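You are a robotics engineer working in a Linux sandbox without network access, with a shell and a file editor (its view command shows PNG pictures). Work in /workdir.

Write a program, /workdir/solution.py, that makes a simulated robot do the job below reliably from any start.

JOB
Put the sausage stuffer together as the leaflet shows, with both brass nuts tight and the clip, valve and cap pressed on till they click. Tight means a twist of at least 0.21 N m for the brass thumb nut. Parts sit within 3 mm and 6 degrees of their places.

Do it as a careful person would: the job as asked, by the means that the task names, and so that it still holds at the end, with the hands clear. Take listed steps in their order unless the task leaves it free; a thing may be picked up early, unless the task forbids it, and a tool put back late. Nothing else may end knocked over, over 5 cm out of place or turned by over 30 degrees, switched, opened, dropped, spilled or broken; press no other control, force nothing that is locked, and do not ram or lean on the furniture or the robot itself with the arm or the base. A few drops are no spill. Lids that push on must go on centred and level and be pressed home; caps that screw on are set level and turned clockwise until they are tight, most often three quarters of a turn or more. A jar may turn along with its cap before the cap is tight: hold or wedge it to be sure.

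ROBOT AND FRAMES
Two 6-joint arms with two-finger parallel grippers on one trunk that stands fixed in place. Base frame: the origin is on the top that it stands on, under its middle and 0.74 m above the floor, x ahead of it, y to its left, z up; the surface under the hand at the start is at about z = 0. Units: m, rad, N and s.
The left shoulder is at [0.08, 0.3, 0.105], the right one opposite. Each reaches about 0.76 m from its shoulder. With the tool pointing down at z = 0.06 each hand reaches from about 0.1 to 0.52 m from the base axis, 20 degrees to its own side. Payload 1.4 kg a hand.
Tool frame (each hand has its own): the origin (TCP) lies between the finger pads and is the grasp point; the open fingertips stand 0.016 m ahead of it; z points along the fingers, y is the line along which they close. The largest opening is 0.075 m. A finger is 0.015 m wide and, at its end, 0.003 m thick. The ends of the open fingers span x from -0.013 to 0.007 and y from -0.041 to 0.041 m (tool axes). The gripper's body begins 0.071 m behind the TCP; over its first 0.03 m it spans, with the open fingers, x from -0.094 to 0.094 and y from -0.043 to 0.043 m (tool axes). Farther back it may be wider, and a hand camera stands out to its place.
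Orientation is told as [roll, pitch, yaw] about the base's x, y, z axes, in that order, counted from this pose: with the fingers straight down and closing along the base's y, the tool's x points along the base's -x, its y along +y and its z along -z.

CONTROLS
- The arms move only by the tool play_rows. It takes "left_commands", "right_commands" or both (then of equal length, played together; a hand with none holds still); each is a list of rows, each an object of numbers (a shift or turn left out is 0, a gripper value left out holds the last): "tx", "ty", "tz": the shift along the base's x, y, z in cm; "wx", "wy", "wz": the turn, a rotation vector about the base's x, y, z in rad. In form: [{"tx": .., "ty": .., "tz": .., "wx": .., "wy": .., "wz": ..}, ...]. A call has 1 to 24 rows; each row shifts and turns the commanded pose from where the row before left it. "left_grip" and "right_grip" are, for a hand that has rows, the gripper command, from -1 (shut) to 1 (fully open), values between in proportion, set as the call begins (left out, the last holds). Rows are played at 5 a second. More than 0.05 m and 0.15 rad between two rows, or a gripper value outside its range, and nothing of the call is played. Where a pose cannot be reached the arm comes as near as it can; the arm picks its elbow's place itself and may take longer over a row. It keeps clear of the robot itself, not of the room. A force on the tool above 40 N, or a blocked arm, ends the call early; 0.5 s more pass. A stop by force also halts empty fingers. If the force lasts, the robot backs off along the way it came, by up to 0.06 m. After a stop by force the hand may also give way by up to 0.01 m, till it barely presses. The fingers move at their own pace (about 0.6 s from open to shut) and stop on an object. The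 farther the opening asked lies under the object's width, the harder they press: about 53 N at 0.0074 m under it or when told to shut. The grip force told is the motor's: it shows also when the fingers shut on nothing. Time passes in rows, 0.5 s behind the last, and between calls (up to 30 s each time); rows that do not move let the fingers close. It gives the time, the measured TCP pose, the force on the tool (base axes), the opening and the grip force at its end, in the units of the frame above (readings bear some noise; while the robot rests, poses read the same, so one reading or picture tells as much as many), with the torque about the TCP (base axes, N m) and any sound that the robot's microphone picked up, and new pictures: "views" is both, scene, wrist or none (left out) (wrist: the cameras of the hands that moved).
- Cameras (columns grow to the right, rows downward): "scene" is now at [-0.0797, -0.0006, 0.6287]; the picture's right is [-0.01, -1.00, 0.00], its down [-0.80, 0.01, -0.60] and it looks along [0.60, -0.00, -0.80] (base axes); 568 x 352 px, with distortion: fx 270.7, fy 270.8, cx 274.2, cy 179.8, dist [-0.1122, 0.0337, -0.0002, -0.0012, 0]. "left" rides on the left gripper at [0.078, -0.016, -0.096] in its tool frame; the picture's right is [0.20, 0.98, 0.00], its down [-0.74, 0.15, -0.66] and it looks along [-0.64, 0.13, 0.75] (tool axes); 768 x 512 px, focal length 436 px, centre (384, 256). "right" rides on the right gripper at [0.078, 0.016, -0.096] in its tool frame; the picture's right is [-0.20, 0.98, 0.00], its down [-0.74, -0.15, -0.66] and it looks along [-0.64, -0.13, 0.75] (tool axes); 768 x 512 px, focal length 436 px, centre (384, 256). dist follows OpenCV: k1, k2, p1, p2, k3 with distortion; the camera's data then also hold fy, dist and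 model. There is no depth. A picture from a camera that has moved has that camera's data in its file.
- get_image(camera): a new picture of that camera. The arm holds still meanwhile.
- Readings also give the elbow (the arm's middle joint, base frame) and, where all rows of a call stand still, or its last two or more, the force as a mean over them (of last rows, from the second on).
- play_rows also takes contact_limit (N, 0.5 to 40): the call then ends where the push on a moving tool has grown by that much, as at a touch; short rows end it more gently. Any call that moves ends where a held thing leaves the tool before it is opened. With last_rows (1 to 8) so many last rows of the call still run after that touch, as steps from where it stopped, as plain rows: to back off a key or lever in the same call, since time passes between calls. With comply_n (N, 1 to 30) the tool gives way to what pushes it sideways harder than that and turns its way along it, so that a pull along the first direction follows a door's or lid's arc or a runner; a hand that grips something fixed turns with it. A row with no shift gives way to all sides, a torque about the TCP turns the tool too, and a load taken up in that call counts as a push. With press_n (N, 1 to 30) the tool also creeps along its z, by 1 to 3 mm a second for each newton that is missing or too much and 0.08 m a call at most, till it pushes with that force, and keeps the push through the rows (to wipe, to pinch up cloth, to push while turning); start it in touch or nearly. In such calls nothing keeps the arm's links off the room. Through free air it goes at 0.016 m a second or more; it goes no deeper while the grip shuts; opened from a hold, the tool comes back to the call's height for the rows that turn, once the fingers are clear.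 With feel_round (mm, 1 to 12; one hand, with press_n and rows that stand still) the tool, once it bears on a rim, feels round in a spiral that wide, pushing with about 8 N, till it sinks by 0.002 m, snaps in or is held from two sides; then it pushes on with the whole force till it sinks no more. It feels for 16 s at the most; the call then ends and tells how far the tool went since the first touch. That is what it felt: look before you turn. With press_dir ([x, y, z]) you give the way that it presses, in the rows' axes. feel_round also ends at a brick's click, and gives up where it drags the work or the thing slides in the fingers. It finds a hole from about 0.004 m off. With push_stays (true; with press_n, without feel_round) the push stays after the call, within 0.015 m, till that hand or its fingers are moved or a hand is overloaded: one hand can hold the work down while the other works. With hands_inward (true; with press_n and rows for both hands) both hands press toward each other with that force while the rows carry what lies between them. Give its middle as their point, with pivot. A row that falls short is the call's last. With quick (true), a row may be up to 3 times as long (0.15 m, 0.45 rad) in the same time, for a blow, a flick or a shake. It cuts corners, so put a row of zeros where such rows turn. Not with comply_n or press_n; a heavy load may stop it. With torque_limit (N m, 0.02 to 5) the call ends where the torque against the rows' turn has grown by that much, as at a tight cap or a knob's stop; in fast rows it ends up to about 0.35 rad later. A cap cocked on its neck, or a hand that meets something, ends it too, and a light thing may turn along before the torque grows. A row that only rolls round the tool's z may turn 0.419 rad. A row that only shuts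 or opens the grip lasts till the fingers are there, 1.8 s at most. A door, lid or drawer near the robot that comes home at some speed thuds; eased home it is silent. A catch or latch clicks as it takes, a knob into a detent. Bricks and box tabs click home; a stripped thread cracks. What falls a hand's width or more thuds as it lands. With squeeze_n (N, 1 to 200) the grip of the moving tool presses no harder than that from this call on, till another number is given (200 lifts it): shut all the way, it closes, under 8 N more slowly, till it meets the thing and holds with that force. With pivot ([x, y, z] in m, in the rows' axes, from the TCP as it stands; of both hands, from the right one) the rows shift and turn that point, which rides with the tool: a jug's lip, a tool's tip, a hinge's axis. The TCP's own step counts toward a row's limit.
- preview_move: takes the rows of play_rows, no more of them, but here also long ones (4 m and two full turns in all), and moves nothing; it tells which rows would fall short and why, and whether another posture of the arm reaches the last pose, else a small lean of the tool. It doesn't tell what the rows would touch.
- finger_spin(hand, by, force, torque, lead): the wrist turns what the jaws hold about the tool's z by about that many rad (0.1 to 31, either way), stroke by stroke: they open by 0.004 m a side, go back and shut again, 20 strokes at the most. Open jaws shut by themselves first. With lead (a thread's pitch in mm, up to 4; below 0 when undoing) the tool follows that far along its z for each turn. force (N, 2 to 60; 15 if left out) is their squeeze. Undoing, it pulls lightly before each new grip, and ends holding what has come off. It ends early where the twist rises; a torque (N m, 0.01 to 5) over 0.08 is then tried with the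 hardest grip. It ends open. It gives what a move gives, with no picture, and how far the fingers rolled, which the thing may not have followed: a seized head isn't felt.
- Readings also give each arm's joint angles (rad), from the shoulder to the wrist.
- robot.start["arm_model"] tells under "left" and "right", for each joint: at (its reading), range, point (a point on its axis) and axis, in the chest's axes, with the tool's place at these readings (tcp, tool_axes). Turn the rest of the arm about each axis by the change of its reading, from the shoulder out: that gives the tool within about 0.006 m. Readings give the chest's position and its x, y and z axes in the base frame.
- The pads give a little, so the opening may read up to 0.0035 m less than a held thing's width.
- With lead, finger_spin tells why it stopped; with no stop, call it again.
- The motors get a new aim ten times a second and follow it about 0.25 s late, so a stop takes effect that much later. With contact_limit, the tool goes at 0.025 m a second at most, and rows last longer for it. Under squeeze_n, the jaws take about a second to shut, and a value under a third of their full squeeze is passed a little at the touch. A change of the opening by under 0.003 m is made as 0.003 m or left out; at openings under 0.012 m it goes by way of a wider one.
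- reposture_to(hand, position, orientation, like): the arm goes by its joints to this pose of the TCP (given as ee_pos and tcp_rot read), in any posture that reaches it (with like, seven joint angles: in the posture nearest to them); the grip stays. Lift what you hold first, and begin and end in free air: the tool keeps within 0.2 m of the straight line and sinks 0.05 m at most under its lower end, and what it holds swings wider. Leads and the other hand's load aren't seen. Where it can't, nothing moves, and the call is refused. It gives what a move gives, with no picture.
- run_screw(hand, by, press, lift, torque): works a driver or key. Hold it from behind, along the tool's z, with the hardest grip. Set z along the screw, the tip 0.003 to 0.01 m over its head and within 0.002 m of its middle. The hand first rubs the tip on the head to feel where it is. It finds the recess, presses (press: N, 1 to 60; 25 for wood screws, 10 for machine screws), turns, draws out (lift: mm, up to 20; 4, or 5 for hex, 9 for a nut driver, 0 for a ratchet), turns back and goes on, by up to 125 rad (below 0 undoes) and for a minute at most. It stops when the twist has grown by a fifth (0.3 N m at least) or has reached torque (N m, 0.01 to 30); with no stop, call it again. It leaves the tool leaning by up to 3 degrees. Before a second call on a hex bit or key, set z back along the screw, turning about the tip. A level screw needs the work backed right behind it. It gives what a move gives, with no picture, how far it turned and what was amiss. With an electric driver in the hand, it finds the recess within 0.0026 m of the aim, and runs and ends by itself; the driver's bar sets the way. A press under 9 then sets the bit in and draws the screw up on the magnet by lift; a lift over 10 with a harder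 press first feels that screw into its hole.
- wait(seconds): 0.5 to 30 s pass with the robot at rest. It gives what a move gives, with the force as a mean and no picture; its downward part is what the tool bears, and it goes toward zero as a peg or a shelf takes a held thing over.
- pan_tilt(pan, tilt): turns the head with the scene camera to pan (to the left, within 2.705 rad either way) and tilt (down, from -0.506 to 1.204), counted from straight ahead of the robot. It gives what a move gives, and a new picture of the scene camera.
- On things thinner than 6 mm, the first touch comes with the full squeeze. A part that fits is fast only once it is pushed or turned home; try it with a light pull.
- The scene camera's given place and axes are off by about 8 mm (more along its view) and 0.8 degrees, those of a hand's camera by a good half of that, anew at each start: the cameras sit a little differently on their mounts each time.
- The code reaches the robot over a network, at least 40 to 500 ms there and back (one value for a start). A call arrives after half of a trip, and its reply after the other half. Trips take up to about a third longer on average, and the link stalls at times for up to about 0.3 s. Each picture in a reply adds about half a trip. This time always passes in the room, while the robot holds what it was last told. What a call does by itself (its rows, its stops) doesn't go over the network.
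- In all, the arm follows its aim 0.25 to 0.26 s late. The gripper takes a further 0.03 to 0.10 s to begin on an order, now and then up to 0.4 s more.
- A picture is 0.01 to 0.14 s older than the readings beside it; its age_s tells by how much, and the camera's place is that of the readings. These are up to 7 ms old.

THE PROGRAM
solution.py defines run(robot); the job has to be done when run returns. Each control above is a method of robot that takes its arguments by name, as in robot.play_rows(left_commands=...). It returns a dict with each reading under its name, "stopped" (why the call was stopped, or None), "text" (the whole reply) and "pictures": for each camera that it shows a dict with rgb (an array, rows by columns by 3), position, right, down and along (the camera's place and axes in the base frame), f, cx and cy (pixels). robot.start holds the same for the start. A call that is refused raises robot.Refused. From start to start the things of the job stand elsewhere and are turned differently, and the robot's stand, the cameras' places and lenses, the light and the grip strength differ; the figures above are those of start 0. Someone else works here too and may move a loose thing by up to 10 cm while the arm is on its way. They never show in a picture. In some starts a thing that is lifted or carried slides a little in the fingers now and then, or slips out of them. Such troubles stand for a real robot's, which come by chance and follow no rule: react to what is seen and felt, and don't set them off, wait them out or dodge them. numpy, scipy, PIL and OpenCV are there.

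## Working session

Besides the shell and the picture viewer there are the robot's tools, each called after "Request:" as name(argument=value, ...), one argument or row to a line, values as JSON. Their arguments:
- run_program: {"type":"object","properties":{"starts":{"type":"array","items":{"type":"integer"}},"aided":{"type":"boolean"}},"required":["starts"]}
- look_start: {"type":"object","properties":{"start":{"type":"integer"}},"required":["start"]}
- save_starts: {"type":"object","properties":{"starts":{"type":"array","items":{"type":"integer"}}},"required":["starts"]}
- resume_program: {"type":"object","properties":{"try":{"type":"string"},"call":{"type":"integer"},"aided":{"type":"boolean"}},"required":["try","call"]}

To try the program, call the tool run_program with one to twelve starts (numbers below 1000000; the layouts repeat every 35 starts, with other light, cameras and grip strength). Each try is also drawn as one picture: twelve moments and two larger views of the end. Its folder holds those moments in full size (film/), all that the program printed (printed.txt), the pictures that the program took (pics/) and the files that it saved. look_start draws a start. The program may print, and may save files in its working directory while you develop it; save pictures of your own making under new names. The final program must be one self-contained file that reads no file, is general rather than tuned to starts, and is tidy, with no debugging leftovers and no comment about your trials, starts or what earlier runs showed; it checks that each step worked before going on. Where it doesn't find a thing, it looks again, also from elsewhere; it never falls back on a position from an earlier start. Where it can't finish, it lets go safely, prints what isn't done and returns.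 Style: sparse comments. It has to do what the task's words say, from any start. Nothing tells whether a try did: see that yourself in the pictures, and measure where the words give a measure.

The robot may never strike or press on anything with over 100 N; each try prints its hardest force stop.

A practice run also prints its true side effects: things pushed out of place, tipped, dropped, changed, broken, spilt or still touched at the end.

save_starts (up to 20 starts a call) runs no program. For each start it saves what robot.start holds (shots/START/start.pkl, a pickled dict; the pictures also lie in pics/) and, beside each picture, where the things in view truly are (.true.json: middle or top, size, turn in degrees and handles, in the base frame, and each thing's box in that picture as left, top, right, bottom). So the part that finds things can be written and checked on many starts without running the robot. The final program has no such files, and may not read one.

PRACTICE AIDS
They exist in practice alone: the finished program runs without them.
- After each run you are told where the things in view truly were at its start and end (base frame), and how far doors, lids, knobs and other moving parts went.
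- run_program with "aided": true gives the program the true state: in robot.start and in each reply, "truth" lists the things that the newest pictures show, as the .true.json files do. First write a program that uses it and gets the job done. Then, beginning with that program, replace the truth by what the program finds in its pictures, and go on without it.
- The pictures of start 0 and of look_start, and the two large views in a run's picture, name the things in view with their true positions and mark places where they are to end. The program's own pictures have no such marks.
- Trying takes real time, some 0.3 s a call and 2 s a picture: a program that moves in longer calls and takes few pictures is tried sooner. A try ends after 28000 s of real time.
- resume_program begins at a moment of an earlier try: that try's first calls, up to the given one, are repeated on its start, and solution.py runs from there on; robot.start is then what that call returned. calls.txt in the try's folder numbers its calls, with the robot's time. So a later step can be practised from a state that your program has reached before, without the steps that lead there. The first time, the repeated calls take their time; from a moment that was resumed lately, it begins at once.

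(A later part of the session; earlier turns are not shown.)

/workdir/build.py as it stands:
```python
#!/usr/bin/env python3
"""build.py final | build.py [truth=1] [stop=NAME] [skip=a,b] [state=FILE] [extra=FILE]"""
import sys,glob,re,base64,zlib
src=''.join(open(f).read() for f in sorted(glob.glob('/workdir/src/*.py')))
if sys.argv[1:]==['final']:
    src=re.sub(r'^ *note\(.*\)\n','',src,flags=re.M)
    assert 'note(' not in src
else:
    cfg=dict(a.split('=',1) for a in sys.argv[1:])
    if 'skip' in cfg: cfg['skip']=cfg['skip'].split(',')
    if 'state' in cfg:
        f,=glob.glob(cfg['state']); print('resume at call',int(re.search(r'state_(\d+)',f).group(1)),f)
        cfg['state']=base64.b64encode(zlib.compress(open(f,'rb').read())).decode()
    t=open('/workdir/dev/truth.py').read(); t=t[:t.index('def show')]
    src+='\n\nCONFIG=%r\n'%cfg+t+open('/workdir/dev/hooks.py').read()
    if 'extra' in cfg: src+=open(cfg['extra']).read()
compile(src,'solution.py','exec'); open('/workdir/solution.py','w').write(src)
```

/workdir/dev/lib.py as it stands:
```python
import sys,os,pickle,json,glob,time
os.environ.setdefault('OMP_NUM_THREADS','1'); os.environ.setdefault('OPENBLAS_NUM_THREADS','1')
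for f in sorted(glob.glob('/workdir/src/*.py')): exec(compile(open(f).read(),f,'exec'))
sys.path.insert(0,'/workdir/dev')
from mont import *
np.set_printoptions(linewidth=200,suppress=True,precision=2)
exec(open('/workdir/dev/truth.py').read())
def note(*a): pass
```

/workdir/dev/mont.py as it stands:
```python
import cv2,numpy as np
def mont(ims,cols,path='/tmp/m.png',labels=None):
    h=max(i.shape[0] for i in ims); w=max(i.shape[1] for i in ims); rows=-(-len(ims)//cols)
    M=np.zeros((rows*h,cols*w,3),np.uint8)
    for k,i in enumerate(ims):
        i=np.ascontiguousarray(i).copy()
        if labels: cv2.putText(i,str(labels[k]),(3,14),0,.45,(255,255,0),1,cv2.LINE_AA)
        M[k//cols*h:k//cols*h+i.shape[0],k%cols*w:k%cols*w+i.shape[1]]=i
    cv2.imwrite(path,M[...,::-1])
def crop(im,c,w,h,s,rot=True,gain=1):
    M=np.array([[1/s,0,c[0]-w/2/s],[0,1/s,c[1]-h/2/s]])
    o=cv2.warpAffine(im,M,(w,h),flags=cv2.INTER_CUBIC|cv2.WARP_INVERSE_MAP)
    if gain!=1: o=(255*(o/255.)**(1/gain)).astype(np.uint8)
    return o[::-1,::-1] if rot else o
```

```bash
cd /workdir && cat dev/runs.py && cat dev/hooks.py && ls runs/036_start12 && ls runs/036_start12/pics | tail -30
```

```text
exec(open('/workdir/dev/lib.py').read())
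_h=open('/workdir/dev/hooks.py').read(); DEV={}
exec(_h[_h.index('def restore'):_h.index('_measure = World')])
def rundir(n):
    if '.' in n: return '/workdir/runs/%03d_start%s'%(int(n.split('.')[0]),n.split('.')[1])
    return glob.glob('/workdir/runs/%s*'%n)[0]
class Run:
    class Refused(Exception): pass
    def __init__(s,n):
        s.d=rundir(n); s.log=pickle.load(open(s.d+'/log.pkl','rb')); s.k=0
        files=sorted(glob.glob(s.d+'/pics/*.png'),key=lambda f:int(os.path.basename(f).split('_')[0])); s.files={}
        by={}
        for f in files: by.setdefault(os.path.basename(f)[:-4].split('_')[1],[]).append((f,json.load(open(f[:-4]+'.json'))))
        for c,name,kw,r in s.log:
            for cam,p in r['pictures'].items():
                while by.get(cam):
                    f,j=by[cam].pop(0)
                    if abs(np.array(j['position'])-p['position']).max()<1e-6 and abs(np.array(j['along'])-p['along']).max()<1e-6: s.files[c,cam]=f; break
        s.byc={c:(name,kw,r) for c,name,kw,r in s.log}
        s.start=s.reply(0)
        if not s.start['pictures']: s.start['pictures']=pickle.load(open('/workdir/shots/0/start.pkl','rb'))['pictures']
        if os.path.exists(s.d+'/looks.pkl'): s.looks={l[0]:l for l in pickle.load(open(s.d+'/looks.pkl','rb'))}
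    def reply(s,c):
        r=dict(s.byc[c][2]); r['pictures']={cam:dict(p,rgb=cv2.imread(s.files[c,cam])[...,::-1]) for cam,p in r['pictures'].items() if (c,cam) in s.files}; return r
    def __getattr__(s,name):
        if name not in ('play_rows','get_image','pan_tilt','wait'): raise AttributeError(name)
        def call(**kw):
            s.k+=1; assert s.log[s.k][1]==name,(s.k,name); return s.reply(s.log[s.k][0])
        return call
    def world(s,c,after=True):
        """world, arm and picture of the look at call c"""
        _,name,focus,st0,st1,widths=s.looks[c]; w=World(s)
        restore(w,pickle.loads(pickle.dumps(dict(st1 if after else st0,P=st0['P'].astype(float)))))
        for a,x in zip(w.arms,widths): a.width=x
        arm=w.arms[name=='right']; pic=Picture(s.reply(c)['pictures'][name]); pic.table_tone=arm.camera.table_tone
        if not arm.held: pic.blank(pic.silhouette(hand_mesh(arm.gap_mm),inv(arm.camera.local)))
        w.focus=[w.bodies[i] for i in focus]
        return w,arm,pic
    def overlay(s,c,kinds=None,size=(700,470),full=False,plain=False,gain=1.3):
        w,arm,pic=s.world(c); V=inv(arm.camera.T)
        bs=[b for b in w.bodies if b.known and (b.kind in kinds if kinds else full or b in w.focus)]
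        items=[(b.shape.mesh,V@b.T) for b in bs]; bl=w.blockers(arm.camera.T)
        box=(0,0,*pic.size) if full else None
        if not full:
            px=Edges(pic,*items[0],[]).pixels if not kinds else np.concatenate([Edges(pic,m,T,[]).pixels for b,(m,T) in zip(bs,items) if b.kind==kinds[0]])
            if not kinds: px=Edges(pic,w.focus[0].shape.mesh,V@w.focus[0].T,[]).pixels
            box=(*(px.min(0)-25),*(px.max(0)+25)) if len(px) else None
        return show(pic,[] if plain else items,size,gain,False,bl,box)
def state(n,name='end',width=None):
    R=Run(n); w=World(R); restore(w,pickle.load(open(glob.glob(R.d+'/state_*%s.pkl'%name)[0],'rb')))
    c=int(os.path.basename(glob.glob(R.d+'/state_*%s.pkl'%name)[0]).split('_')[1])
    for k in range(c,-1,-1):
        if k in R.byc and 'left_width' in R.byc[k][2]: break
    for a in w.arms: a.width=R.byc[k][2][a.name+'_width']
    return R,w


# ================================================================ dev hooks
import pickle, resource, time, traceback, base64, zlib, io
np.set_printoptions(linewidth=220, suppress=True, precision=2)
DEV = dict(calls=0, log=[], looks=[], out=None, time=0, world=None)


def note(*items):
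    if DEV.get('held') is not None:
        return DEV['held'].append(items)
    text = []
    if items[0] == 'rivals' and not items[2]:
        return
    if items[0] == 'candidate':
        items = ('      cand', items[1].kind, items[2], 'shown', items[3], 'apart', items[4], apply(items[5].camera.T @ items[2].T, items[1].shape.mesh.centre) / MM)
    for x in items:
        if isinstance(x, np.ndarray) and x.shape == (6,):
            x = '[%.1f %.1f %.1f | %.1f %.1f %.1f]' % (*x[:3] / MM, *x[3:] / DEG)
        elif isinstance(x, (float, np.floating)):
            x = '%.2f' % x
        text.append(str(x))
    if DEV['out']:
        DEV['out'].write('#%d %.0fs %s\n' % (DEV['calls'], DEV['time'], ' '.join(text)))
        DEV['out'].flush()


class Recorder:
    def __init__(self, robot):
        self.robot, self.start, self.Refused = robot, robot.start, robot.Refused
        if CONFIG.get('state'):
            self.start = dict(robot.start, pictures={c: robot.get_image(camera=c)['pictures'][c] for c in ('left', 'right', 'scene')})
        self.keep('start', {}, self.start)

    def keep(self, name, kw, reply):
        slim = dict(reply)
        slim['pictures'] = {k: {a: b for a, b in v.items() if a != 'rgb'} for k, v in reply.get('pictures', {}).items()}
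        DEV['log'].append((DEV['calls'], name, kw, slim))
        things = reply.get('truth') or []
        for t in things['things'] if isinstance(things, dict) else things:
            DEV.setdefault('truth', {})[t['name'], t['centre'][0] > 0 and 'nut' in t['name'] and tuple(np.round(t['centre'], 2))] = t
        DEV['time'], DEV['reply'] = reply.get('time_s', DEV['time']), reply

    def __getattr__(self, name):
        def call(**kw):
            reply = getattr(self.robot, name)(**kw)
            DEV['calls'] += 1
            self.keep(name, kw, reply)
            odd = [t for t in reply["text"].splitlines() if not t.startswith(("stops so far", 'left_', 'right_', 'left joi', 'right joi', 'time_s', 'chest', 'head', 'every row', 'stops so far'))]
            if odd and name != 'get_image':
                note('   reply:', re.sub('; the commanded pose now[^/]*', '', ' / '.join(odd))[:300])
            return reply
        return call


def snapshot(world):
    state = dict(P=world.belief.P, calls=DEV['calls'], relief=world.relief, head=world.head.local, arms=[], bodies=[],
                 grids=(world.unseen.astype(np.float16), world.clutter.astype(np.float16), world.paper), locked=[b.locked for b in world.bodies], more=[(b.rivals, b.sights[:1] + b.sights[1:][-30:], b.ghosts, b.origin) for b in world.bodies])
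    owners = [a.calibration for a in world.arms] + world.bodies
    for a in world.arms:
        state['arms'].append((a.calibration.values, a.calibration.q, a.calibration.slack, a.camera.local, a.aim, a.bias,
                              a.camera.table_tone, a.doubt, world.bodies.index(a.held) if a.held else None,
                              getattr(a, 'grasped', None)))
    for b in world.bodies:
        state['bodies'].append((b.local, owners.index(b.parent) if b.parent else None, b.known, b.fitted))
    return pickle.loads(pickle.dumps(state))


def checkpoint(world, name):
    pickle.dump(snapshot(world), open('state_%04d_%s.pkl' % (DEV['calls'], name.replace(' ', '_')), 'wb'))


_look = World.look
world_relief = lambda w: w.relief


def _logged_look(self, arm, *focus):
    before = snapshot(self)
    found = _look(self, arm, *focus)
    before['P'], before['relief'], before['grids'] = before['P'].astype(np.float32), world_relief(self), None
    DEV['looks'].append((DEV['calls'], arm.name, [self.bodies.index(b) for b in focus], before,
                         dict(snapshot(self), P=None, grids=None, relief=before['relief']), [a.width for a in self.arms]))
    return found


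World.look = _logged_look


def restore(world, state):
    owners = [a.calibration for a in world.arms] + world.bodies
    world.belief.P, world.relief, world.head.local, DEV['calls'] = state['P'], state.get('relief', world.relief), state['head'], state['calls']
    for a, s in zip(world.arms, state['arms']):
        (a.calibration.values, a.calibration.q, a.calibration.slack, a.camera.local, a.aim, a.bias, a.camera.table_tone,
         a.doubt, held, a.grasped) = s
        a.calibration.cached = None
        a.camera.samples = [None] * 99
        a.held = None if held is None else world.bodies[held]
    for b, (b.local, parent, b.known, b.fitted) in zip(world.bodies, state['bodies']):
        b.parent = None if parent is None else owners[parent]
    for b, locked in zip(world.bodies, state.get('locked', [b.fitted and b.kind in ('clip', 'valve', 'cap') for b in world.bodies])):
        b.locked = locked
    if state.get('grids'):
        world.unseen, world.clutter, world.paper = state['grids'][0].astype(float), state['grids'][1].astype(float), state['grids'][2]
    for b, more in zip(world.bodies, state.get('more', [([], [EX, EY], [], None)] * 20)):
        b.rivals, b.sights, b.ghosts, b.origin = [list(m) for m in more[:3]] + [more[3]]


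_measure = World.measure
Sighting.__str__ = lambda s: 'sup %.2f col %.2f len %d sur %.1f' % (s.support, s.colour, s.length, s.surprise)


def _logged_measure(self, picture, camera, body, in_focus):
    before, DEV['held'] = body.T, []
    try:
        there = _measure(self, picture, camera, body, in_focus)
    finally:
        held, DEV['held'] = DEV['held'], None
    for items in held:
        if items[-1] or not there:
            note(*items[:3], 'LOOSE' if items[3] else '', twist_between(before, body.T) if there else '')
    return there


World.measure = _logged_measure


_do_step, _run, _survey, _sight_valve = do_step, run, survey, sight_valve
if CONFIG.get('state'):
    first_look = lambda *a: None
ATTEMPTS = int(CONFIG.get('setbacks', ATTEMPTS))


def sight_valve(world):
    return _sight_valve(world) if DEV.get('begun') else True


def do_step(world, step):
    if step.body.fitted and not (step.body.kind == 'piston' and DEV.get('begun')):
        return
    DEV['begun'] = True
    checkpoint(world, step.name)
    if step.name == CONFIG.get('stop'):
        raise KeyboardInterrupt
    note('=====', step.name)
    _do_step(world, step)


def survey(world):
    DEV['world'] = world
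    if CONFIG.get('state'):
        restore(world, pickle.loads(zlib.decompress(base64.b64decode(CONFIG['state']))))
        DEV['calls'] += 3
    else:
        _survey(world)
        DEV['survey'] = 'survey %.0fs %d views' % (DEV['time'], len(DEV['looks']))
        report = []
        for b in world.bodies:
            ts = [t for t in DEV.get('truth', {}).values() if TN.get(t['name']) == b.kind]
            if not b.known:
                report.append(b.kind + ':NONE')
            elif ts:
                t = min(ts, key=lambda t: norm(b.middle - t['centre']))
                Ts = truth_poses(t)[1]
                d, a = norm(b.middle - apply(Ts[0], b.shape.mesh.centre)) / MM, min(b.shape.angle_between(b.T, T) for T in Ts) / DEG
                note('found', b.kind, b.middle / MM, d, a, len(b.rivals), not b.doubtful)
                if d > (14 if b.kind != 'leaflet' else 40) or a > (6 if len(Ts) == 1 else 20) or b.doubtful:
                    report.append('%s:%.0fmm/%.0fdeg/r%d' % (b.kind, d, a, len(b.rivals)))
        print(DEV['survey'], *report)
    for body in world.parts[1:]:
        if body.step.name in CONFIG.get('skip', ()):
            body.fitted = True
    return True


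def run(robot):
    DEV['out'] = open('log.txt', 'w')
    t0 = time.time()
    try:
        _run(Recorder(robot))
    except KeyboardInterrupt:
        pass
    except Exception:
        note(traceback.format_exc())
        print(traceback.format_exc().splitlines()[-1])
    print('calls', DEV['calls'], 'robot %.0fs real %.0fs cpu %.0fs' % (DEV['time'], time.time() - t0, time.process_time()),
          'MB', resource.getrusage(0).ru_maxrss >> 10)
    checkpoint(DEV['world'], 'end')
    pickle.dump(DEV['log'], open('log.pkl', 'wb'))
    pickle.dump(DEV['looks'], open('looks.pkl', 'wb'))
calls.txt
film
film.png
log.pkl
log.txt
looks.pkl
pics
printed.txt
solution.py
state_1247_rod.pkl
state_1308_end.pkl
1340_left.json
1340_left.png
1343_right.json
1343_right.png
1344_left.json
1344_left.png
1346_right.json
1346_right.png
1347_left.json
1347_left.png
1349_right.json
1349_right.png
1350_left.json
1350_left.png
1353_right.json
1353_right.png
1354_left.json
1354_left.png
1356_right.json
1356_right.png
1357_left.json
1357_left.png
1359_right.json
1359_right.png
1360_left.json
1360_left.png
1363_right.json
1363_right.png
1364_left.json
1364_left.png
```

```bash
cd /workdir && cat src/n_job.py
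```

```text
# ---------------------------------------------------------------- the job

ATTEMPTS = 20


def overlook(world, data=None, leniency=0):
    """Checks with the head's camera what has been moved, and looks for the big things."""
    picture = Picture(data or world.call('get_image', camera='scene')['pictures']['scene'])
    world.head.balance(picture)
    for body in world.known:
        if world.vacated(picture, world.head, body):
            world.lose(body)
    scan(world, picture, world.head, leniency)


def look_about(world, arm, *focus, leniency=0):
    found = world.look(arm, *focus)
    for body in set(focus) - found:
        world.lose(body)
    scan(world, world.latest, arm.camera, leniency, found)


def visit(world, marks, distance, **wishes):
    """Shows some marks to the camera of the nearer arm, or else of the other one; gives that arm."""
    def effort(arm):
        return norm(marks.mean(0) - shoulder(arm.side)) + 0.1 * (norm(arm.angles - PARKED) < 0.2)

    for arm in sorted(world.arms, key=effort):
        park(world, world.other(arm))
        if go_and_see(world, arm, marks, distance, **wishes):
            return arm
    return None


def likeliest_spot(world):
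    """Where on the table, of all that has not been seen well, a missing part most likely lies."""
    frame, leaflet = world['frame'], world['leaflet']
    x, y = GROUND[..., 0], GROUND[..., 1] - world.midline
    likely = np.exp(-((x - 0.37) / 0.3) ** 4 - (y / 0.45) ** 4) * (x > 0.07) * (world.relief < TALL_HEIGHT)
    for side in (1, -1):
        likely[norm((GROUND - shoulder(side))[..., :2]) < 0.07] = 0
    for body, middle, size in ((frame, (0, -0.045), (0.09, 0.105)), (leaflet, (0, 0.15), (0.18, 0.15))):
        if body.known:
            likely[(abs(apply(inv(body.T), GROUND)[..., :2] - middle) < size).all(-1)] *= 0.03
    interest = ndimage.gaussian_filter(world.unseen * likely, 5) * (likely > 0.04)
    for body in world.bodies:
        bumps = [weight * np.exp(-(norm(GROUND - spot) / 0.06) ** 2) for spot, weight in body.glimpses
                 if not body.known and not any(other.covers(spot) for other in world.known)]
        interest += np.max([0 * likely, *bumps], 0) * np.sqrt(likely)
    for spot, _ in world.searched:
        interest *= 1 - 0.7 * np.exp(-(norm(GROUND - spot) / 0.09) ** 2)
    return GROUND.reshape(-1, 3)[interest.argmax()]


def search(world, leniency):
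    dropped = any(body.step.tried and not body.known for body in world.parts[1:])
    at_work = dropped and world['frame'].known and len(world.searched) % 4 == 0
    spot = apply(world['frame'].T, 0.1 * EZ) if at_work else likeliest_spot(world)
    before = [sight for place, sight in world.searched if norm(place - spot) < 0.1]
    arm = visit(world, spot + 0.06 * ALL_ROUND[::3, 0], 0.3, unlike=before[-2:])
    note('search', spot, arm and arm.name)
    if arm:
        look_about(world, arm, leniency=leniency)
    world.searched.append((spot, spot - arm.camera.T[:3, 3] if arm else -EZ))


def inspect(world, body, leniency=0):
    """Looks at a body from another side, to make plain where and how it lies."""
    body.inspections += 1
    arm = visit(world, marks_of(body), max(0.16 + body.shape.mesh.radius, world.floor + 0.1),
                unlike=body.sights[-4:], subject=body)
    note('inspect', body.kind, arm and arm.name)
    if arm:
        look_about(world, arm, body, leniency=leniency)


def explore(world, wanted, views):
    """Looks about until the wanted bodies have been found and all finds have been confirmed."""
    for count in range(views):
        doubtful = [body for body in world.known if body.doubtful and body.inspections < 3]
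        missing, leniency = not all(body.known for body in wanted), np.clip(count / 10 - 1.5, 0, 1)
        if missing and (not doubtful or count < 8 or count % 3 == 0):
            search(world, leniency)
        elif doubtful:
            inspect(world, min(doubtful, key=lambda body: min(norm(body.middle - a.T[:3, 3]) for a in world.arms)),
                    leniency)
        else:
            break


def anchor(world, arm):
    """Shows the frame to an arm's camera, which tells how far the arm is from its readings."""
    frame, tried = world['frame'], []
    park(world, world.other(arm))
    while frame.known and len(tried) < 4 and go_and_see(world, arm, marks_of(frame), 0.33, unlike=tried, subject=frame):
        tried.append(frame.middle - arm.camera.T[:3, 3])
        if world.measure(world.picture(arm), arm.camera, frame, False):
            look_about(world, arm)
            return


def first_look(world, pictures):
    for arm in world.arms:
        world.find_mount(arm, pictures[arm.name])
    overlook(world, pictures['scene'])


def survey(world):
    """Finds the frame, ties both arms to it and looks for the parts."""
    for arm in world.arms:
        park(world, arm)
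    overlook(world)
    explore(world, [world['frame']], 0 if world['frame'].known else 12)
    for arm in world.arms:
        anchor(world, arm)
    explore(world, world.parts, 45)
    return True


def cramped(world, arm):
    tool = arm.T[None]
    return min(world.clearance(arm, tool, arm.width, arm.load)[0], world.altitude(tool, arm.width, arm.load)[0] / 2) < 0.01


def set_aside(world, arm):
    """Puts the held part on the table, as gently as the hold on it allows."""
    body = arm.held
    if body.step.engaged:
        withdraw(arm, body.step)
    if cramped(world, arm):
        arm.retreat(shifted(arm.T, lift_for(world, body)), 0.005, **GENTLY)
    flat = resting_poses(body.shape, free_spots(world, body), body.shape.rests)
    flat = flat if body.kind in HOLDERS else np.r_[flat, [body.origin]]
    tilted = np.array([way for T in flat for way in ways_to_leave(body, T)])
    put_down(world, arm, flat, tilted, shifted(tilted, 0.015 * EZ), shifted(tilted, 0.04 * EZ))


def clear_hands(world):
    """Leaves both hands empty and off the work, whatever went wrong."""
    for arm in world.arms:
        body, step = arm.held, arm.held and arm.held.step
        if body and arm.empty:
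            world.lose(body)
            arm.held = None
        elif body and (step.clicked or step.engaged and step.height < max(step.entry - 0.01, 3 * MM)):
            let_go(world, arm, step.parent)
        elif body:
            set_aside(world, arm)
        if cramped(world, arm):
            arm.retreat(backed(arm.T, 0.03), **GENTLY)


def insert(world, arm, step):
    """Seats the held part; a round one is tried from other sides before it is given up."""
    for again in (True, True, False):
        try:
            return Insertion(world, arm, step).run()
        except Trouble as trouble:
            note('TROUBLE in hand', trouble)
            if not (again and step.body.shape.round and arm.held) or arm.empty or step.engaged:
                raise


def carry_out(world, step, move, nudge):
    arm = move.hold.arm
    if nudge:
        grasp(world, move.body, move.hold, 0 * EZ)
    else:
        pick(world, move.body, move.hold)
    if move.stopover is None:
        return insert(world, arm, step) and step.body.kind != 'nut'
    put_down(world, arm, move.stopover)
    return False


def advance(world, step):
    """Makes one move toward a step; gives whether the step is done."""
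    if step.clicked:
        step.lock()
        return True
    overlook(world)
    explore(world, world.parts, 6)
    explore(world, (step.parent, step.body), 30)
    for body in (step.parent, step.body):
        if not body.known:
            raise Trouble(f'the {body.kind} is nowhere to be seen')
    if step.body.kind == 'nut' and step.engaged:
        return Screwing(world, step).run()
    if step.tried and step.seated() and not step.clicks:
        step.body.put(step.body.guess(), 0, step.parent)
        return True
    nudge = plan_nudge(world, step.body, step.seat) if step.engaged else None
    move = nudge or plan_move(world, step.body, step.seat, step.rise)
    if move is None:
        world.daring = min(world.daring + 1.5 * MM, 3 * MM)
        raise Trouble(f'there is no way to take the {step.name}')
    note('move', move.body.kind, move.hold.arm.name, move.stopover is not None, 'rough' * move.hold.site.rough)
    tool = move.body.T @ move.hold.tool
    try:
        return carry_out(world, step, move, nudge)
    except Trouble:
        world.mishaps.append(tool)
        raise


def persist(world, task, *subject):
    """Goes on with a task, from empty hands and through setbacks, until it says that it is done."""
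    setback = None
    for _ in range(ATTEMPTS):
        try:
            clear_hands(world)
            if task(world, *subject):
                return
        except (Trouble, np.linalg.LinAlgError) as trouble:
            note('TROUBLE', trouble)
            setback = trouble
            if isinstance(trouble, Missing):
                world.lose(trouble.body)
            for body in (step.body for step in subject):
                body.sights, body.inspections = body.sights[-1:], 0
    raise Trouble(setback or 'the part would not stay on its seat')


def do_step(world, step):
    world.step, world.daring, step.body.fitted = step, 0, False
    persist(world, advance, step)
    step.body.fitted = True


def sight_valve(world):
    """Finds from the valve how far the piston was turned while the valve was pressed in."""
    piston, valve, tried = world['piston'], world['valve'], []
    piston.loosen(piston.upright_spread(0.1, (0.1, 0.1, 8)))
    for _ in range(3):
        arm = visit(world, marks_of(valve), 0.18, unlike=tried, subject=valve)
        if arm is None or valve in world.look(arm, piston, valve):
            break
        tried.append(valve.middle - arm.camera.T[:3, 3])
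    note('piston', piston.step.error())
    return True


def stand_back(world):
    for arm in world.arms:
        park(world, arm)
    return True


def assemble(world, steps):
    first_look(world, world.robot.start['pictures'])
    persist(world, survey)
    piston = world['piston']
    for step in steps:
        do_step(world, step)
        if step.parent is piston:
            persist(world, sight_valve)
            if not piston.step.seated():
                do_step(world, piston.step)


def run(robot):
    world = World(robot)
    steps = leaflet_steps(world)
    try:
        assemble(world, steps)
    except Trouble as trouble:
        print(f'Not done, as {trouble}:', ', '.join(step.name for step in steps if not step.body.fitted))
    try:
        persist(world, stand_back)
    except Trouble as trouble:
        print(f'The hands could not be cleared, as {trouble}')
```

```bash
cd /workdir && tail -60 runs/036_start12/log.txt | cut -c1-200; cat dev/lib.py | head -40
```

```text
#1247 2372s ===== rod
#1248 2372s move rod right False 
#1254 2382s       saw rod sup 0.58 col 0.44 len 349 sur 0.1  [-0.0 0.1 0.0 | -0.0 -0.0 0.0]
#1254 2382s pick rod [-0.1 -0.1 0.1 | -0.0 0.0 0.0] opening 32.00
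#1257 2386s       saw rod sup 0.43 col 0.46 len 474 sur 0.8  [0.3 0.2 -0.0 | -0.0 0.0 0.0]
#1257 2386s pick rod [0.1 -0.4 -0.1 | -0.0 0.0 0.0] opening 32.00
#1259 2391s at grasp [ 0.79 -0.48  0.16]
#1260 2392s width 11.00 12
#1262 2395s       saw rod sup 0.42 col 0.60 len 439 sur 3.0  [0.5 -2.0 -0.6 | -0.9 -0.1 -0.0]
#1269 2408s       saw rod sup 0.48 col 0.85 len 447 sur 6.5  [3.4 -0.2 -0.1 | -0.2 -1.5 -0.0]
#1275 2417s       saw rod sup 0.49 col 0.83 len 443 sur 5.6  [1.5 -0.3 -0.0 | -0.1 -0.7 -0.0]
#1276 2417s       saw yoke sup 0.67 col 0.84 len 929 sur 2.2  [0.0 -0.0 0.0 | 0.0 -0.0 -0.0]
#1276 2417s       saw rod sup 0.31 col 0.79 len 367 sur 2.7  [8.5 -3.3 0.5 | -1.3 -3.6 -0.0]
#1276 2417s look rod [13.3 -17.1 99.8 | -4.8 -4.1 -0.0]
#1279 2423s       saw rod sup 0.38 col 0.78 len 449 sur 3.0  [0.2 0.3 0.0 | 0.1 -0.1 -0.0]
#1280 2423s       saw yoke sup 0.67 col 0.83 len 923 sur 2.4  [0.0 0.0 -0.0 | 0.0 -0.0 -0.0]
#1280 2423s       MISSED rod sup 0.17 col 0.79 len 370 sur 1.7  
#1280 2423s look rod [0.3 0.6 94.5 | -0.1 -0.1 -0.0]
#1282 2427s       saw rod sup 0.40 col 0.74 len 452 sur 4.1  [0.2 0.2 -0.1 | 0.1 -0.1 -0.0]
#1283 2427s       saw yoke sup 0.68 col 0.83 len 916 sur 1.0  [0.0 0.0 -0.0 | -0.0 -0.0 -0.0]
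#1283 2427s       MISSED rod sup 0.18 col 0.79 len 372 sur 1.1  
#1283 2427s look rod [-2.0 1.8 94.5 | 0.5 0.2 0.0]
#1285 2432s       saw rod sup 0.41 col 0.77 len 459 sur 4.0  [0.5 0.3 -0.0 | 0.1 -0.2 -0.0]
#1286 2432s       saw yoke sup 0.66 col 0.85 len 898 sur 2.8  [0.0 -0.1 -0.0 | -0.0 -0.0 -0.1]
#1286 2432s       MISSED rod sup 0.16 col 0.80 len 341 sur 5.1  
#1286 2432s look rod [-1.4 2.8 86.4 | 0.4 0.4 0.0]
#1286 2432s probe False in by 3.12
#1289 2443s       saw yoke sup 0.67 col 0.40 len 1078 sur 10.5  [0.1 0.1 -0.0 | -0.1 0.0 0.3]
#1289 2443s       saw rod sup 0.31 col 0.90 len 234 sur 4.4  [0.1 -0.0 0.1 | -0.8 0.3 0.0]
#1290 2443s       saw yoke sup 0.63 col 0.80 len 905 sur 1.8  [0.0 -0.0 -0.0 | 0.0 -0.0 -0.1]
#1290 2443s       saw rod sup 0.28 col 0.17 len 84 sur 2.4  [1.7 -0.6 0.1 | 0.2 0.3 -0.0]
#1290 2443s look rod [-10.1 3.9 8.2 | 1.3 3.5 -0.0]
#1290 2443s slid False
#1292 2447s       saw yoke sup 0.69 col 0.40 len 1123 sur 3.1  [-0.0 0.0 -0.0 | -0.0 -0.0 0.1]
#1292 2447s       saw rod sup 0.33 col 0.83 len 222 sur 0.6  [0.2 0.1 0.2 | -0.0 -0.1 -0.0]
#1293 2447s       saw yoke sup 0.65 col 0.80 len 901 sur 1.1  [0.1 -0.0 -0.0 | 0.0 -0.0 -0.1]
#1293 2447s       saw rod sup 0.30 col 0.17 len 73 sur 0.2  [0.4 -0.1 0.0 | 0.0 -0.0 -0.0]
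#1293 2447s look rod [-5.6 2.4 6.0 | 0.8 1.3 0.0]
#1293 2447s slid False
#1295 2452s       saw yoke sup 0.60 col 0.42 len 1573 sur 2.5  [-0.1 -0.1 -0.0 | -0.0 -0.0 0.1]
#1295 2452s       saw rod sup 0.28 col 0.82 len 167 sur 0.6  [-0.2 -0.1 0.0 | 0.2 0.0 0.0]
#1296 2452s       saw yoke sup 0.62 col 0.82 len 891 sur 0.9  [0.0 0.1 -0.0 | 0.0 -0.0 -0.1]
#1296 2452s       saw rod sup 0.59 col 0.15 len 48 sur 0.9  [0.9 -0.3 0.0 | 0.0 -0.1 -0.0]
#1296 2452s look rod [-0.7 1.1 0.3 | 0.4 0.1 0.0]
#1296 2452s slid False
#1299 2458s       saw yoke sup 0.72 col 0.55 len 1226 sur 2.5  [-0.1 -0.2 0.0 | 0.0 0.0 -0.1]
#1299 2458s       MISSED rod sup 0.23 col 0.69 len 273 sur 11.3  
#1300 2458s       saw yoke sup 0.71 col 0.87 len 881 sur 0.7  [0.0 0.1 -0.0 | 0.0 -0.0 -0.0]
#1300 2458s       MISSED rod sup 0.16 col 0.51 len 152 sur 1.1  
#1300 2458s look rod [-0.6 1.1 0.3 | 0.4 0.1 0.0]
#1300 2458s TROUBLE in hand the rod is not where it was
#1300 2458s TROUBLE the rod is not where it was
#1300 2458s LOST rod
import sys,os,pickle,json,glob,time
os.environ.setdefault('OMP_NUM_THREADS','1'); os.environ.setdefault('OPENBLAS_NUM_THREADS','1')
for f in sorted(glob.glob('/workdir/src/*.py')): exec(compile(open(f).read(),f,'exec'))
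sys.path.insert(0,'/workdir/dev')
from mont import *
np.set_printoptions(linewidth=200,suppress=True,precision=2)
exec(open('/workdir/dev/truth.py').read())
def note(*a): pass
```

```bash
cd /workdir && tail -5 runs/036_start12/calls.txt | cut -c1-200; wc -l runs/036_start12/calls.txt; tail -5 runs/035_start12/calls.txt | cut -c1-200; cat runs/036_start12/printed.txt | tail; ls runs/035_start12
```

```text
1304 2466.8 s play_rows
1305 2467.1 s preview_move
1306 2472.7 s play_rows
1307 2473.6 s reposture_to
1308 2475.3 s play_rows
1308 runs/036_start12/calls.txt
1871 3483.5 s preview_move
1872 3489.1 s play_rows
1873 3490.2 s play_rows
1874 3491.1 s reposture_to
1875 3493.0 s play_rows
Not done, as the rod is not where it was: rod, cap, crank
calls 1308 robot 2475s real 172s cpu 23s MB 290
calls.txt
film.png
log.pkl
log.txt
printed.txt
solution.py
state_0097_drip_pan.pkl
state_0153_barrel.pkl
state_0200_horn.pkl
state_0563_clip.pkl
state_0619_piston.pkl
state_0674_valve.pkl
state_0820_piston.pkl
state_0890_yoke.pkl
state_0954_first_nut.pkl
state_1096_second_nut.pkl
state_1244_rod.pkl
state_1875_end.pkl
```

View /workdir/runs/036_start12/film.png

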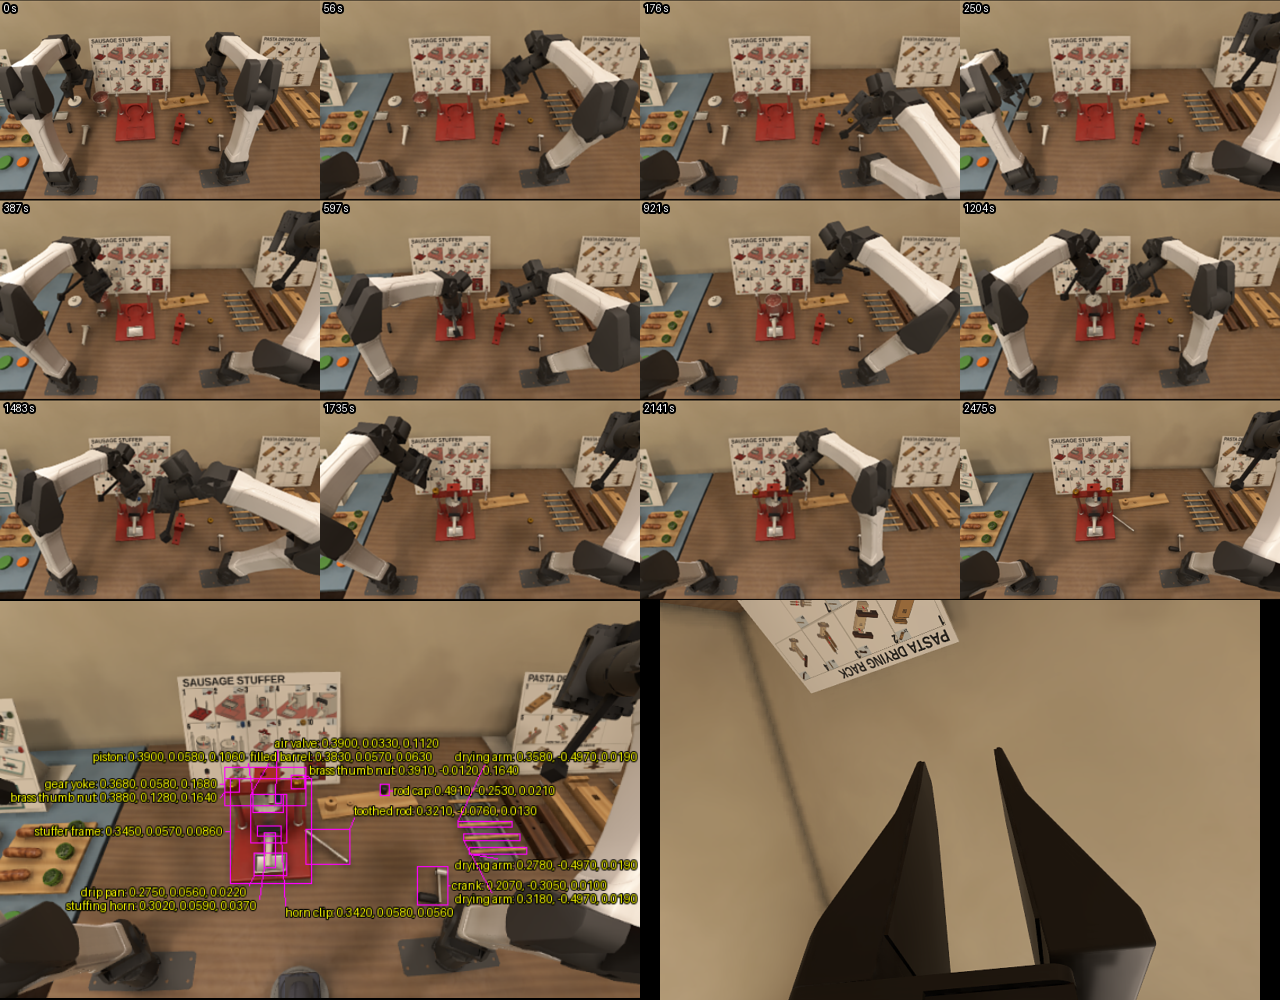

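```bash
cd /workdir && ./build.py setbacks=6 stop=cap "state=runs/036_start12/state_1308_end.pkl"
```

```text
resume at call 1308 runs/036_start12/state_1308_end.pkl
```

Request:
resume_program(
  try="036_start12",
  call=1308,
)

```text
start 12: the program ran to its end; ended at 3644 s after 683 calls; force stops 0; side effects: none; picture: runs/038_start12/film.png
truly, at the start (base frame, m): stuffer frame middle [0.345, 0.057, 0.086], turned -89.0 degrees; drip pan middle [0.388, 0.44, 0.007], turned -89.0 degrees; filled barrel middle [0.425, 0.221, 0.048], turned -92.0 degrees; stuffing horn middle [0.271, 0.289, 0.012], turned -89.0 degrees; piston middle [0.481, 0.39, 0.018], turned -8.0 degrees; gear yoke middle [0.286, -0.17, 0.023], turned -19.0 degrees; toothed rod middle [0.444, -0.099, 0.075], turned -83.0 degrees; crank middle [0.207, -0.305, 0.01], turned 164.0 degrees; horn clip middle [0.315, 0.374, 0.009], turned 25.0 degrees; air valve middle [0.377, -0.269, 0.007], turned -173.0 degrees; brass thumb nut middle [0.322, -0.311, 0.009], turned 77.0 degrees; brass thumb nut middle [0.451, -0.192, 0.019], turned -19.0 degrees; rod cap middle [0.491, -0.253, 0.021], turned 58.0 degrees; parts board middle [0.457, -0.203, 0.017], turned -83.0 degrees; drying arm middle [0.398, -0.497, 0.019], turned -90.0 degrees; drying arm middle [0.438, -0.497, 0.019], turned -90.0 degrees
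truly, at the end (base frame, m): stuffer frame middle [0.345, 0.057, 0.086], turned -89.0 degrees; drip pan middle [0.276, 0.056, 0.022], turned -89.0 degrees; filled barrel middle [0.381, 0.058, 0.063], turned -89.0 degrees; stuffing horn middle [0.299, 0.056, 0.037], turned -88.0 degrees; piston middle [0.388, 0.058, 0.106], turned -91.0 degrees; gear yoke middle [0.367, 0.058, 0.168], turned -89.0 degrees; toothed rod middle [0.39, 0.059, 0.165], turned -105.0 degrees; crank middle [0.207, -0.305, 0.01], turned 164.0 degrees; horn clip middle [0.339, 0.057, 0.056], turned 91.0 degrees; air valve middle [0.388, 0.033, 0.112], turned 137.0 degrees; brass thumb nut middle [0.391, -0.012, 0.164], turned 124.0 degrees; brass thumb nut middle [0.388, 0.128, 0.164], turned -72.0 degrees; rod cap middle [0.491, -0.253, 0.021], turned 58.0 degrees; drying arm middle [0.278, -0.497, 0.019], turned -90.0 degrees; drying arm middle [0.318, -0.497, 0.019], turned -90.0 degrees; drying arm middle [0.358, -0.497, 0.019], turned -90.0 degrees
Not done, as there is no way to take the rod: rod, cap, crank
calls 1991 robot 3642s real 895s cpu 74s MB 387
```

```bash
cd /workdir && grep -v "saw \|cand \|reply:" runs/038_start12/log.txt | cut -c1-170 | head -120
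```

```text
#1311 2475s ===== rod
#1316 2484s search [ 0.19 -0.33  0.  ] right
#1317 2484s ribbed 0.03 [  40.38 -329.56    9.  ]
#1321 2491s search [ 0.49 -0.17  0.  ] right
#1322 2491s       MISSED board sup 0.51 col 0.84 len 1071 sur 39.5  
#1322 2491s ribbed 0.05 [ 303.18 -411.6     9.  ]
#1330 2505s search [0.56 0.26 0.  ] left
#1331 2505s ribbed 0.01 [282.1  114.19   9.  ]
#1335 2511s search [0.51 0.06 0.  ] left
#1336 2511s       MISSED board sup 0.28 col 0.83 len 350 sur 3.1  
#1336 2511s ribbed 0.04 [578.54 173.55   9.  ]
#1345 2529s search [ 0.6  -0.12  0.  ] right
#1346 2529s ribbed 0.00 [ 446.42 -322.28    9.  ]
#1354 2542s search [0.29 0.52 0.  ] left
#1355 2542s ribbed 0.01 [431.05 417.11   9.  ]
#1363 2555s search [ 0.16 -0.27  0.  ] right
#1364 2555s ribbed 0.01 [ 461.06 -213.31    9.  ]
#1372 2568s search [0.23 0.08 0.  ] left
#1373 2568s       MISSED barrel sup 0.30 col 0.04 len 340 sur 2.5  
#1373 2568s       MISSED yoke sup 0.29 col 0.58 len 396 sur 1.1  
#1373 2568s       MISSED horn sup 0.14 col 0.73 len 201 sur 0.2  
#1373 2568s       MISSED clip sup 0.33 col 0.46 len 168 sur 0.6  
#1373 2568s       MISSED nut sup 0.31 col 0.68 len 259 sur 1.6  
#1373 2568s ribbed 0.02 [597.94 147.19   9.  ]
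#1378 2581s search [0.52 0.18 0.  ] left
#1379 2581s       MISSED nut sup 0.34 col 0.86 len 562 sur 1.5  
#1379 2581s ribbed 0.04 [259.36  87.5    9.  ]
#1383 2588s search [0.57 0.53 0.  ] left
#1384 2588s ribbed 0.01 [290.52 470.3    9.  ]
#1389 2599s search [ 0.52 -0.06  0.  ] left
#1390 2599s       MISSED board sup 0.27 col 0.82 len 612 sur 1.2  
#1390 2599s ribbed 0.08 [712.24   4.61   9.  ]
#1398 2613s search [ 0.51 -0.27  0.  ] right
#1399 2613s       MISSED board sup 0.19 col 0.81 len 634 sur 4.7  
#1399 2613s ribbed 0.00 [ 485.15 -142.19    9.  ]
#1404 2626s search [ 0.68 -0.14  0.  ] right
#1405 2626s       MISSED board sup 0.29 col 0.71 len 935 sur 4.4  
#1405 2626s ribbed 0.00 [ 737.99 -272.24    9.  ]
#1413 2640s search [0.66 0.28 0.  ] left
#1414 2640s ribbed 0.01 [362.59 110.28   9.  ]
#1419 2653s search [0.18 0.57 0.  ] left
#1420 2653s ribbed 0.02 [328.94 610.69   9.  ]
#1428 2667s search [ 0.26 -0.34  0.  ] right
#1429 2667s ribbed 0.01 [ 403.25 -452.29    9.  ]
#1434 2680s inspect board right
#1435 2680s       MISSED board sup 0.44 col 0.82 len 729 sur 30.3  
#1435 2680s LOST board
#1439 2687s search [ 0.45 -0.19  0.  ] right
#1445 2698s search [ 0.43 -0.14  0.  ] right
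#1446 2698s FOUND board [ 458.59 -208.66   17.05] sup 0.77 col 0.82 len 753 sur 2.4 0
#1446 2698s ribbed 0.00 [ 388.86 -287.02    9.  ]
#1450 2706s inspect board right
#1451 2706s ribbed 0.03 [ 295.81 -445.6     9.  ]
#1455 2714s search [ 0.51 -0.3   0.  ] right
#1456 2714s ribbed 0.01 [ 769.48 -393.35    9.  ]
#1461 2725s search [ 0.36 -0.06  0.  ] right
#1462 2725s       MISSED cap sup 0.00 col 0.00 len 0 sur 0.0  
#1462 2725s ribbed 0.02 [288.83  82.63   9.  ]
#1466 2733s search [ 0.43 -0.45  0.  ] right
#1467 2733s ribbed 0.00 [ 453.97 -295.62    9.  ]
#1476 2750s search [ 0.11 -0.38  0.  ] left
#1477 2750s ribbed -0.29 [-410.08 -899.11    9.  ]
#1482 2760s search [0.5  0.29 0.  ] left
#1483 2760s ribbed 0.02 [380.69  78.37   9.  ]
#1491 2776s search [ 0.55 -0.16  0.  ] right
#1492 2776s ribbed 0.01 [ 543.1  -254.64    9.  ]
#1496 2784s search [ 0.22 -0.11  0.  ] right
#1497 2784s ribbed 0.02 [407.6  -17.71   9.  ]
#1506 2804s search [0.12 0.24 0.  ] right
#1507 2804s ribbed 0.01 [368.28   2.14   9.  ]
#1511 2812s search [0.53 0.01 0.  ] right
#1512 2812s ribbed 0.15 [671.19  22.71   9.  ]
#1516 2820s search [ 0.23 -0.25  0.  ] right
#1517 2820s ribbed 0.02 [ 466.16 -268.34    9.  ]
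#1526 2839s search [0.53 0.13 0.  ] left
#1527 2839s ribbed 0.02 [278.17 125.24   9.  ]
#1531 2846s search [0.5  0.62 0.  ] left
#1532 2846s ribbed 0.05 [304.85 659.59   9.  ]
#1536 2851s search [0.68 0.47 0.  ] left
#1537 2851s ribbed 0.00 [481.58 506.58   9.  ]
#1545 2866s search [ 0.46 -0.3   0.  ] right
#1546 2866s ribbed 0.01 [ 368.72 -190.25    9.  ]
#1555 2882s search [ 0.09 -0.22  0.  ] left
#1556 2882s ribbed 0.02 [-25.4  -48.16   9.  ]
#1560 2888s search [0.26 0.16 0.  ] left
#1561 2888s ribbed 0.01 [186.86  11.77   9.  ]
#1561 2888s TROUBLE the rod is nowhere to be seen
#1572 2911s search [0.11 0.36 0.  ] right
#1573 2911s ribbed 0.05 [379.39  97.23   9.  ]
#1578 2922s search [ 0.23 -0.4   0.  ] right
#1579 2922s ribbed 0.03 [ 140.85 -314.78    9.  ]
#1587 2937s search [0.58 0.32 0.  ] left
#1588 2937s ribbed 0.00 [984.97 387.43   9.  ]
#1592 2944s search [0.3  0.64 0.  ] left
#1593 2944s ribbed 0.01 [497.83 359.7    9.  ]
#1597 2951s search [0.77 0.27 0.  ] left
#1598 2951s ribbed 0.00 [989.68 371.69   9.  ]
#1606 2965s search [ 0.76 -0.23  0.  ] right
#1607 2965s ribbed 0.00 [ 559.4  -139.88    9.  ]
#1615 2980s search [0.47 0.21 0.  ] left
#1616 2980s       MISSED leaflet sup 0.70 col 0.66 len 1207 sur 35.0  
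#1616 2980s ribbed 0.01 [542.11 330.77   9.  ]
#1624 2997s search [ 0.54 -0.25  0.  ] right
#1625 2997s ribbed 0.00 [ 275.14 -477.48    9.  ]
#1633 3013s search [0.63 0.61 0.  ] left
#1634 3013s ribbed 0.01 [759.79 903.97   9.  ]
#1639 3026s search [0.24 0.01 0.  ] left
#1640 3026s ribbed 0.01 [ 136.27 -281.75    9.  ]
#1644 3034s search [ 0.53 -0.09  0.  ] left
#1645 3034s       MISSED barrel sup 0.24 col 0.00 len 205 sur 4.9  
#1645 3034s ribbed 0.06 [824.96 -96.33   9.  ]
#1654 3053s search [ 0.13 -0.31  0.  ] left
#1655 3053s       MISSED crank sup 0.34 col 0.68 len 626 sur 1.6  
#1655 3053s ribbed 0.05 [334.33 -83.9    9.  ]
#1660 3065s search [0.35 0.46 0.  ] left
#1661 3065s ribbed 0.04 [473.71 761.32   9.  ]
#1665 3073s search [0.12 0.63 0.  ] left
#1666 3073s ribbed 0.03 [173.49 450.32   9.  ]
#1671 3086s search [0.46 0.09 0.  ] left
#1672 3086s ribbed 0.03 [659.21 -22.     9.  ]
```

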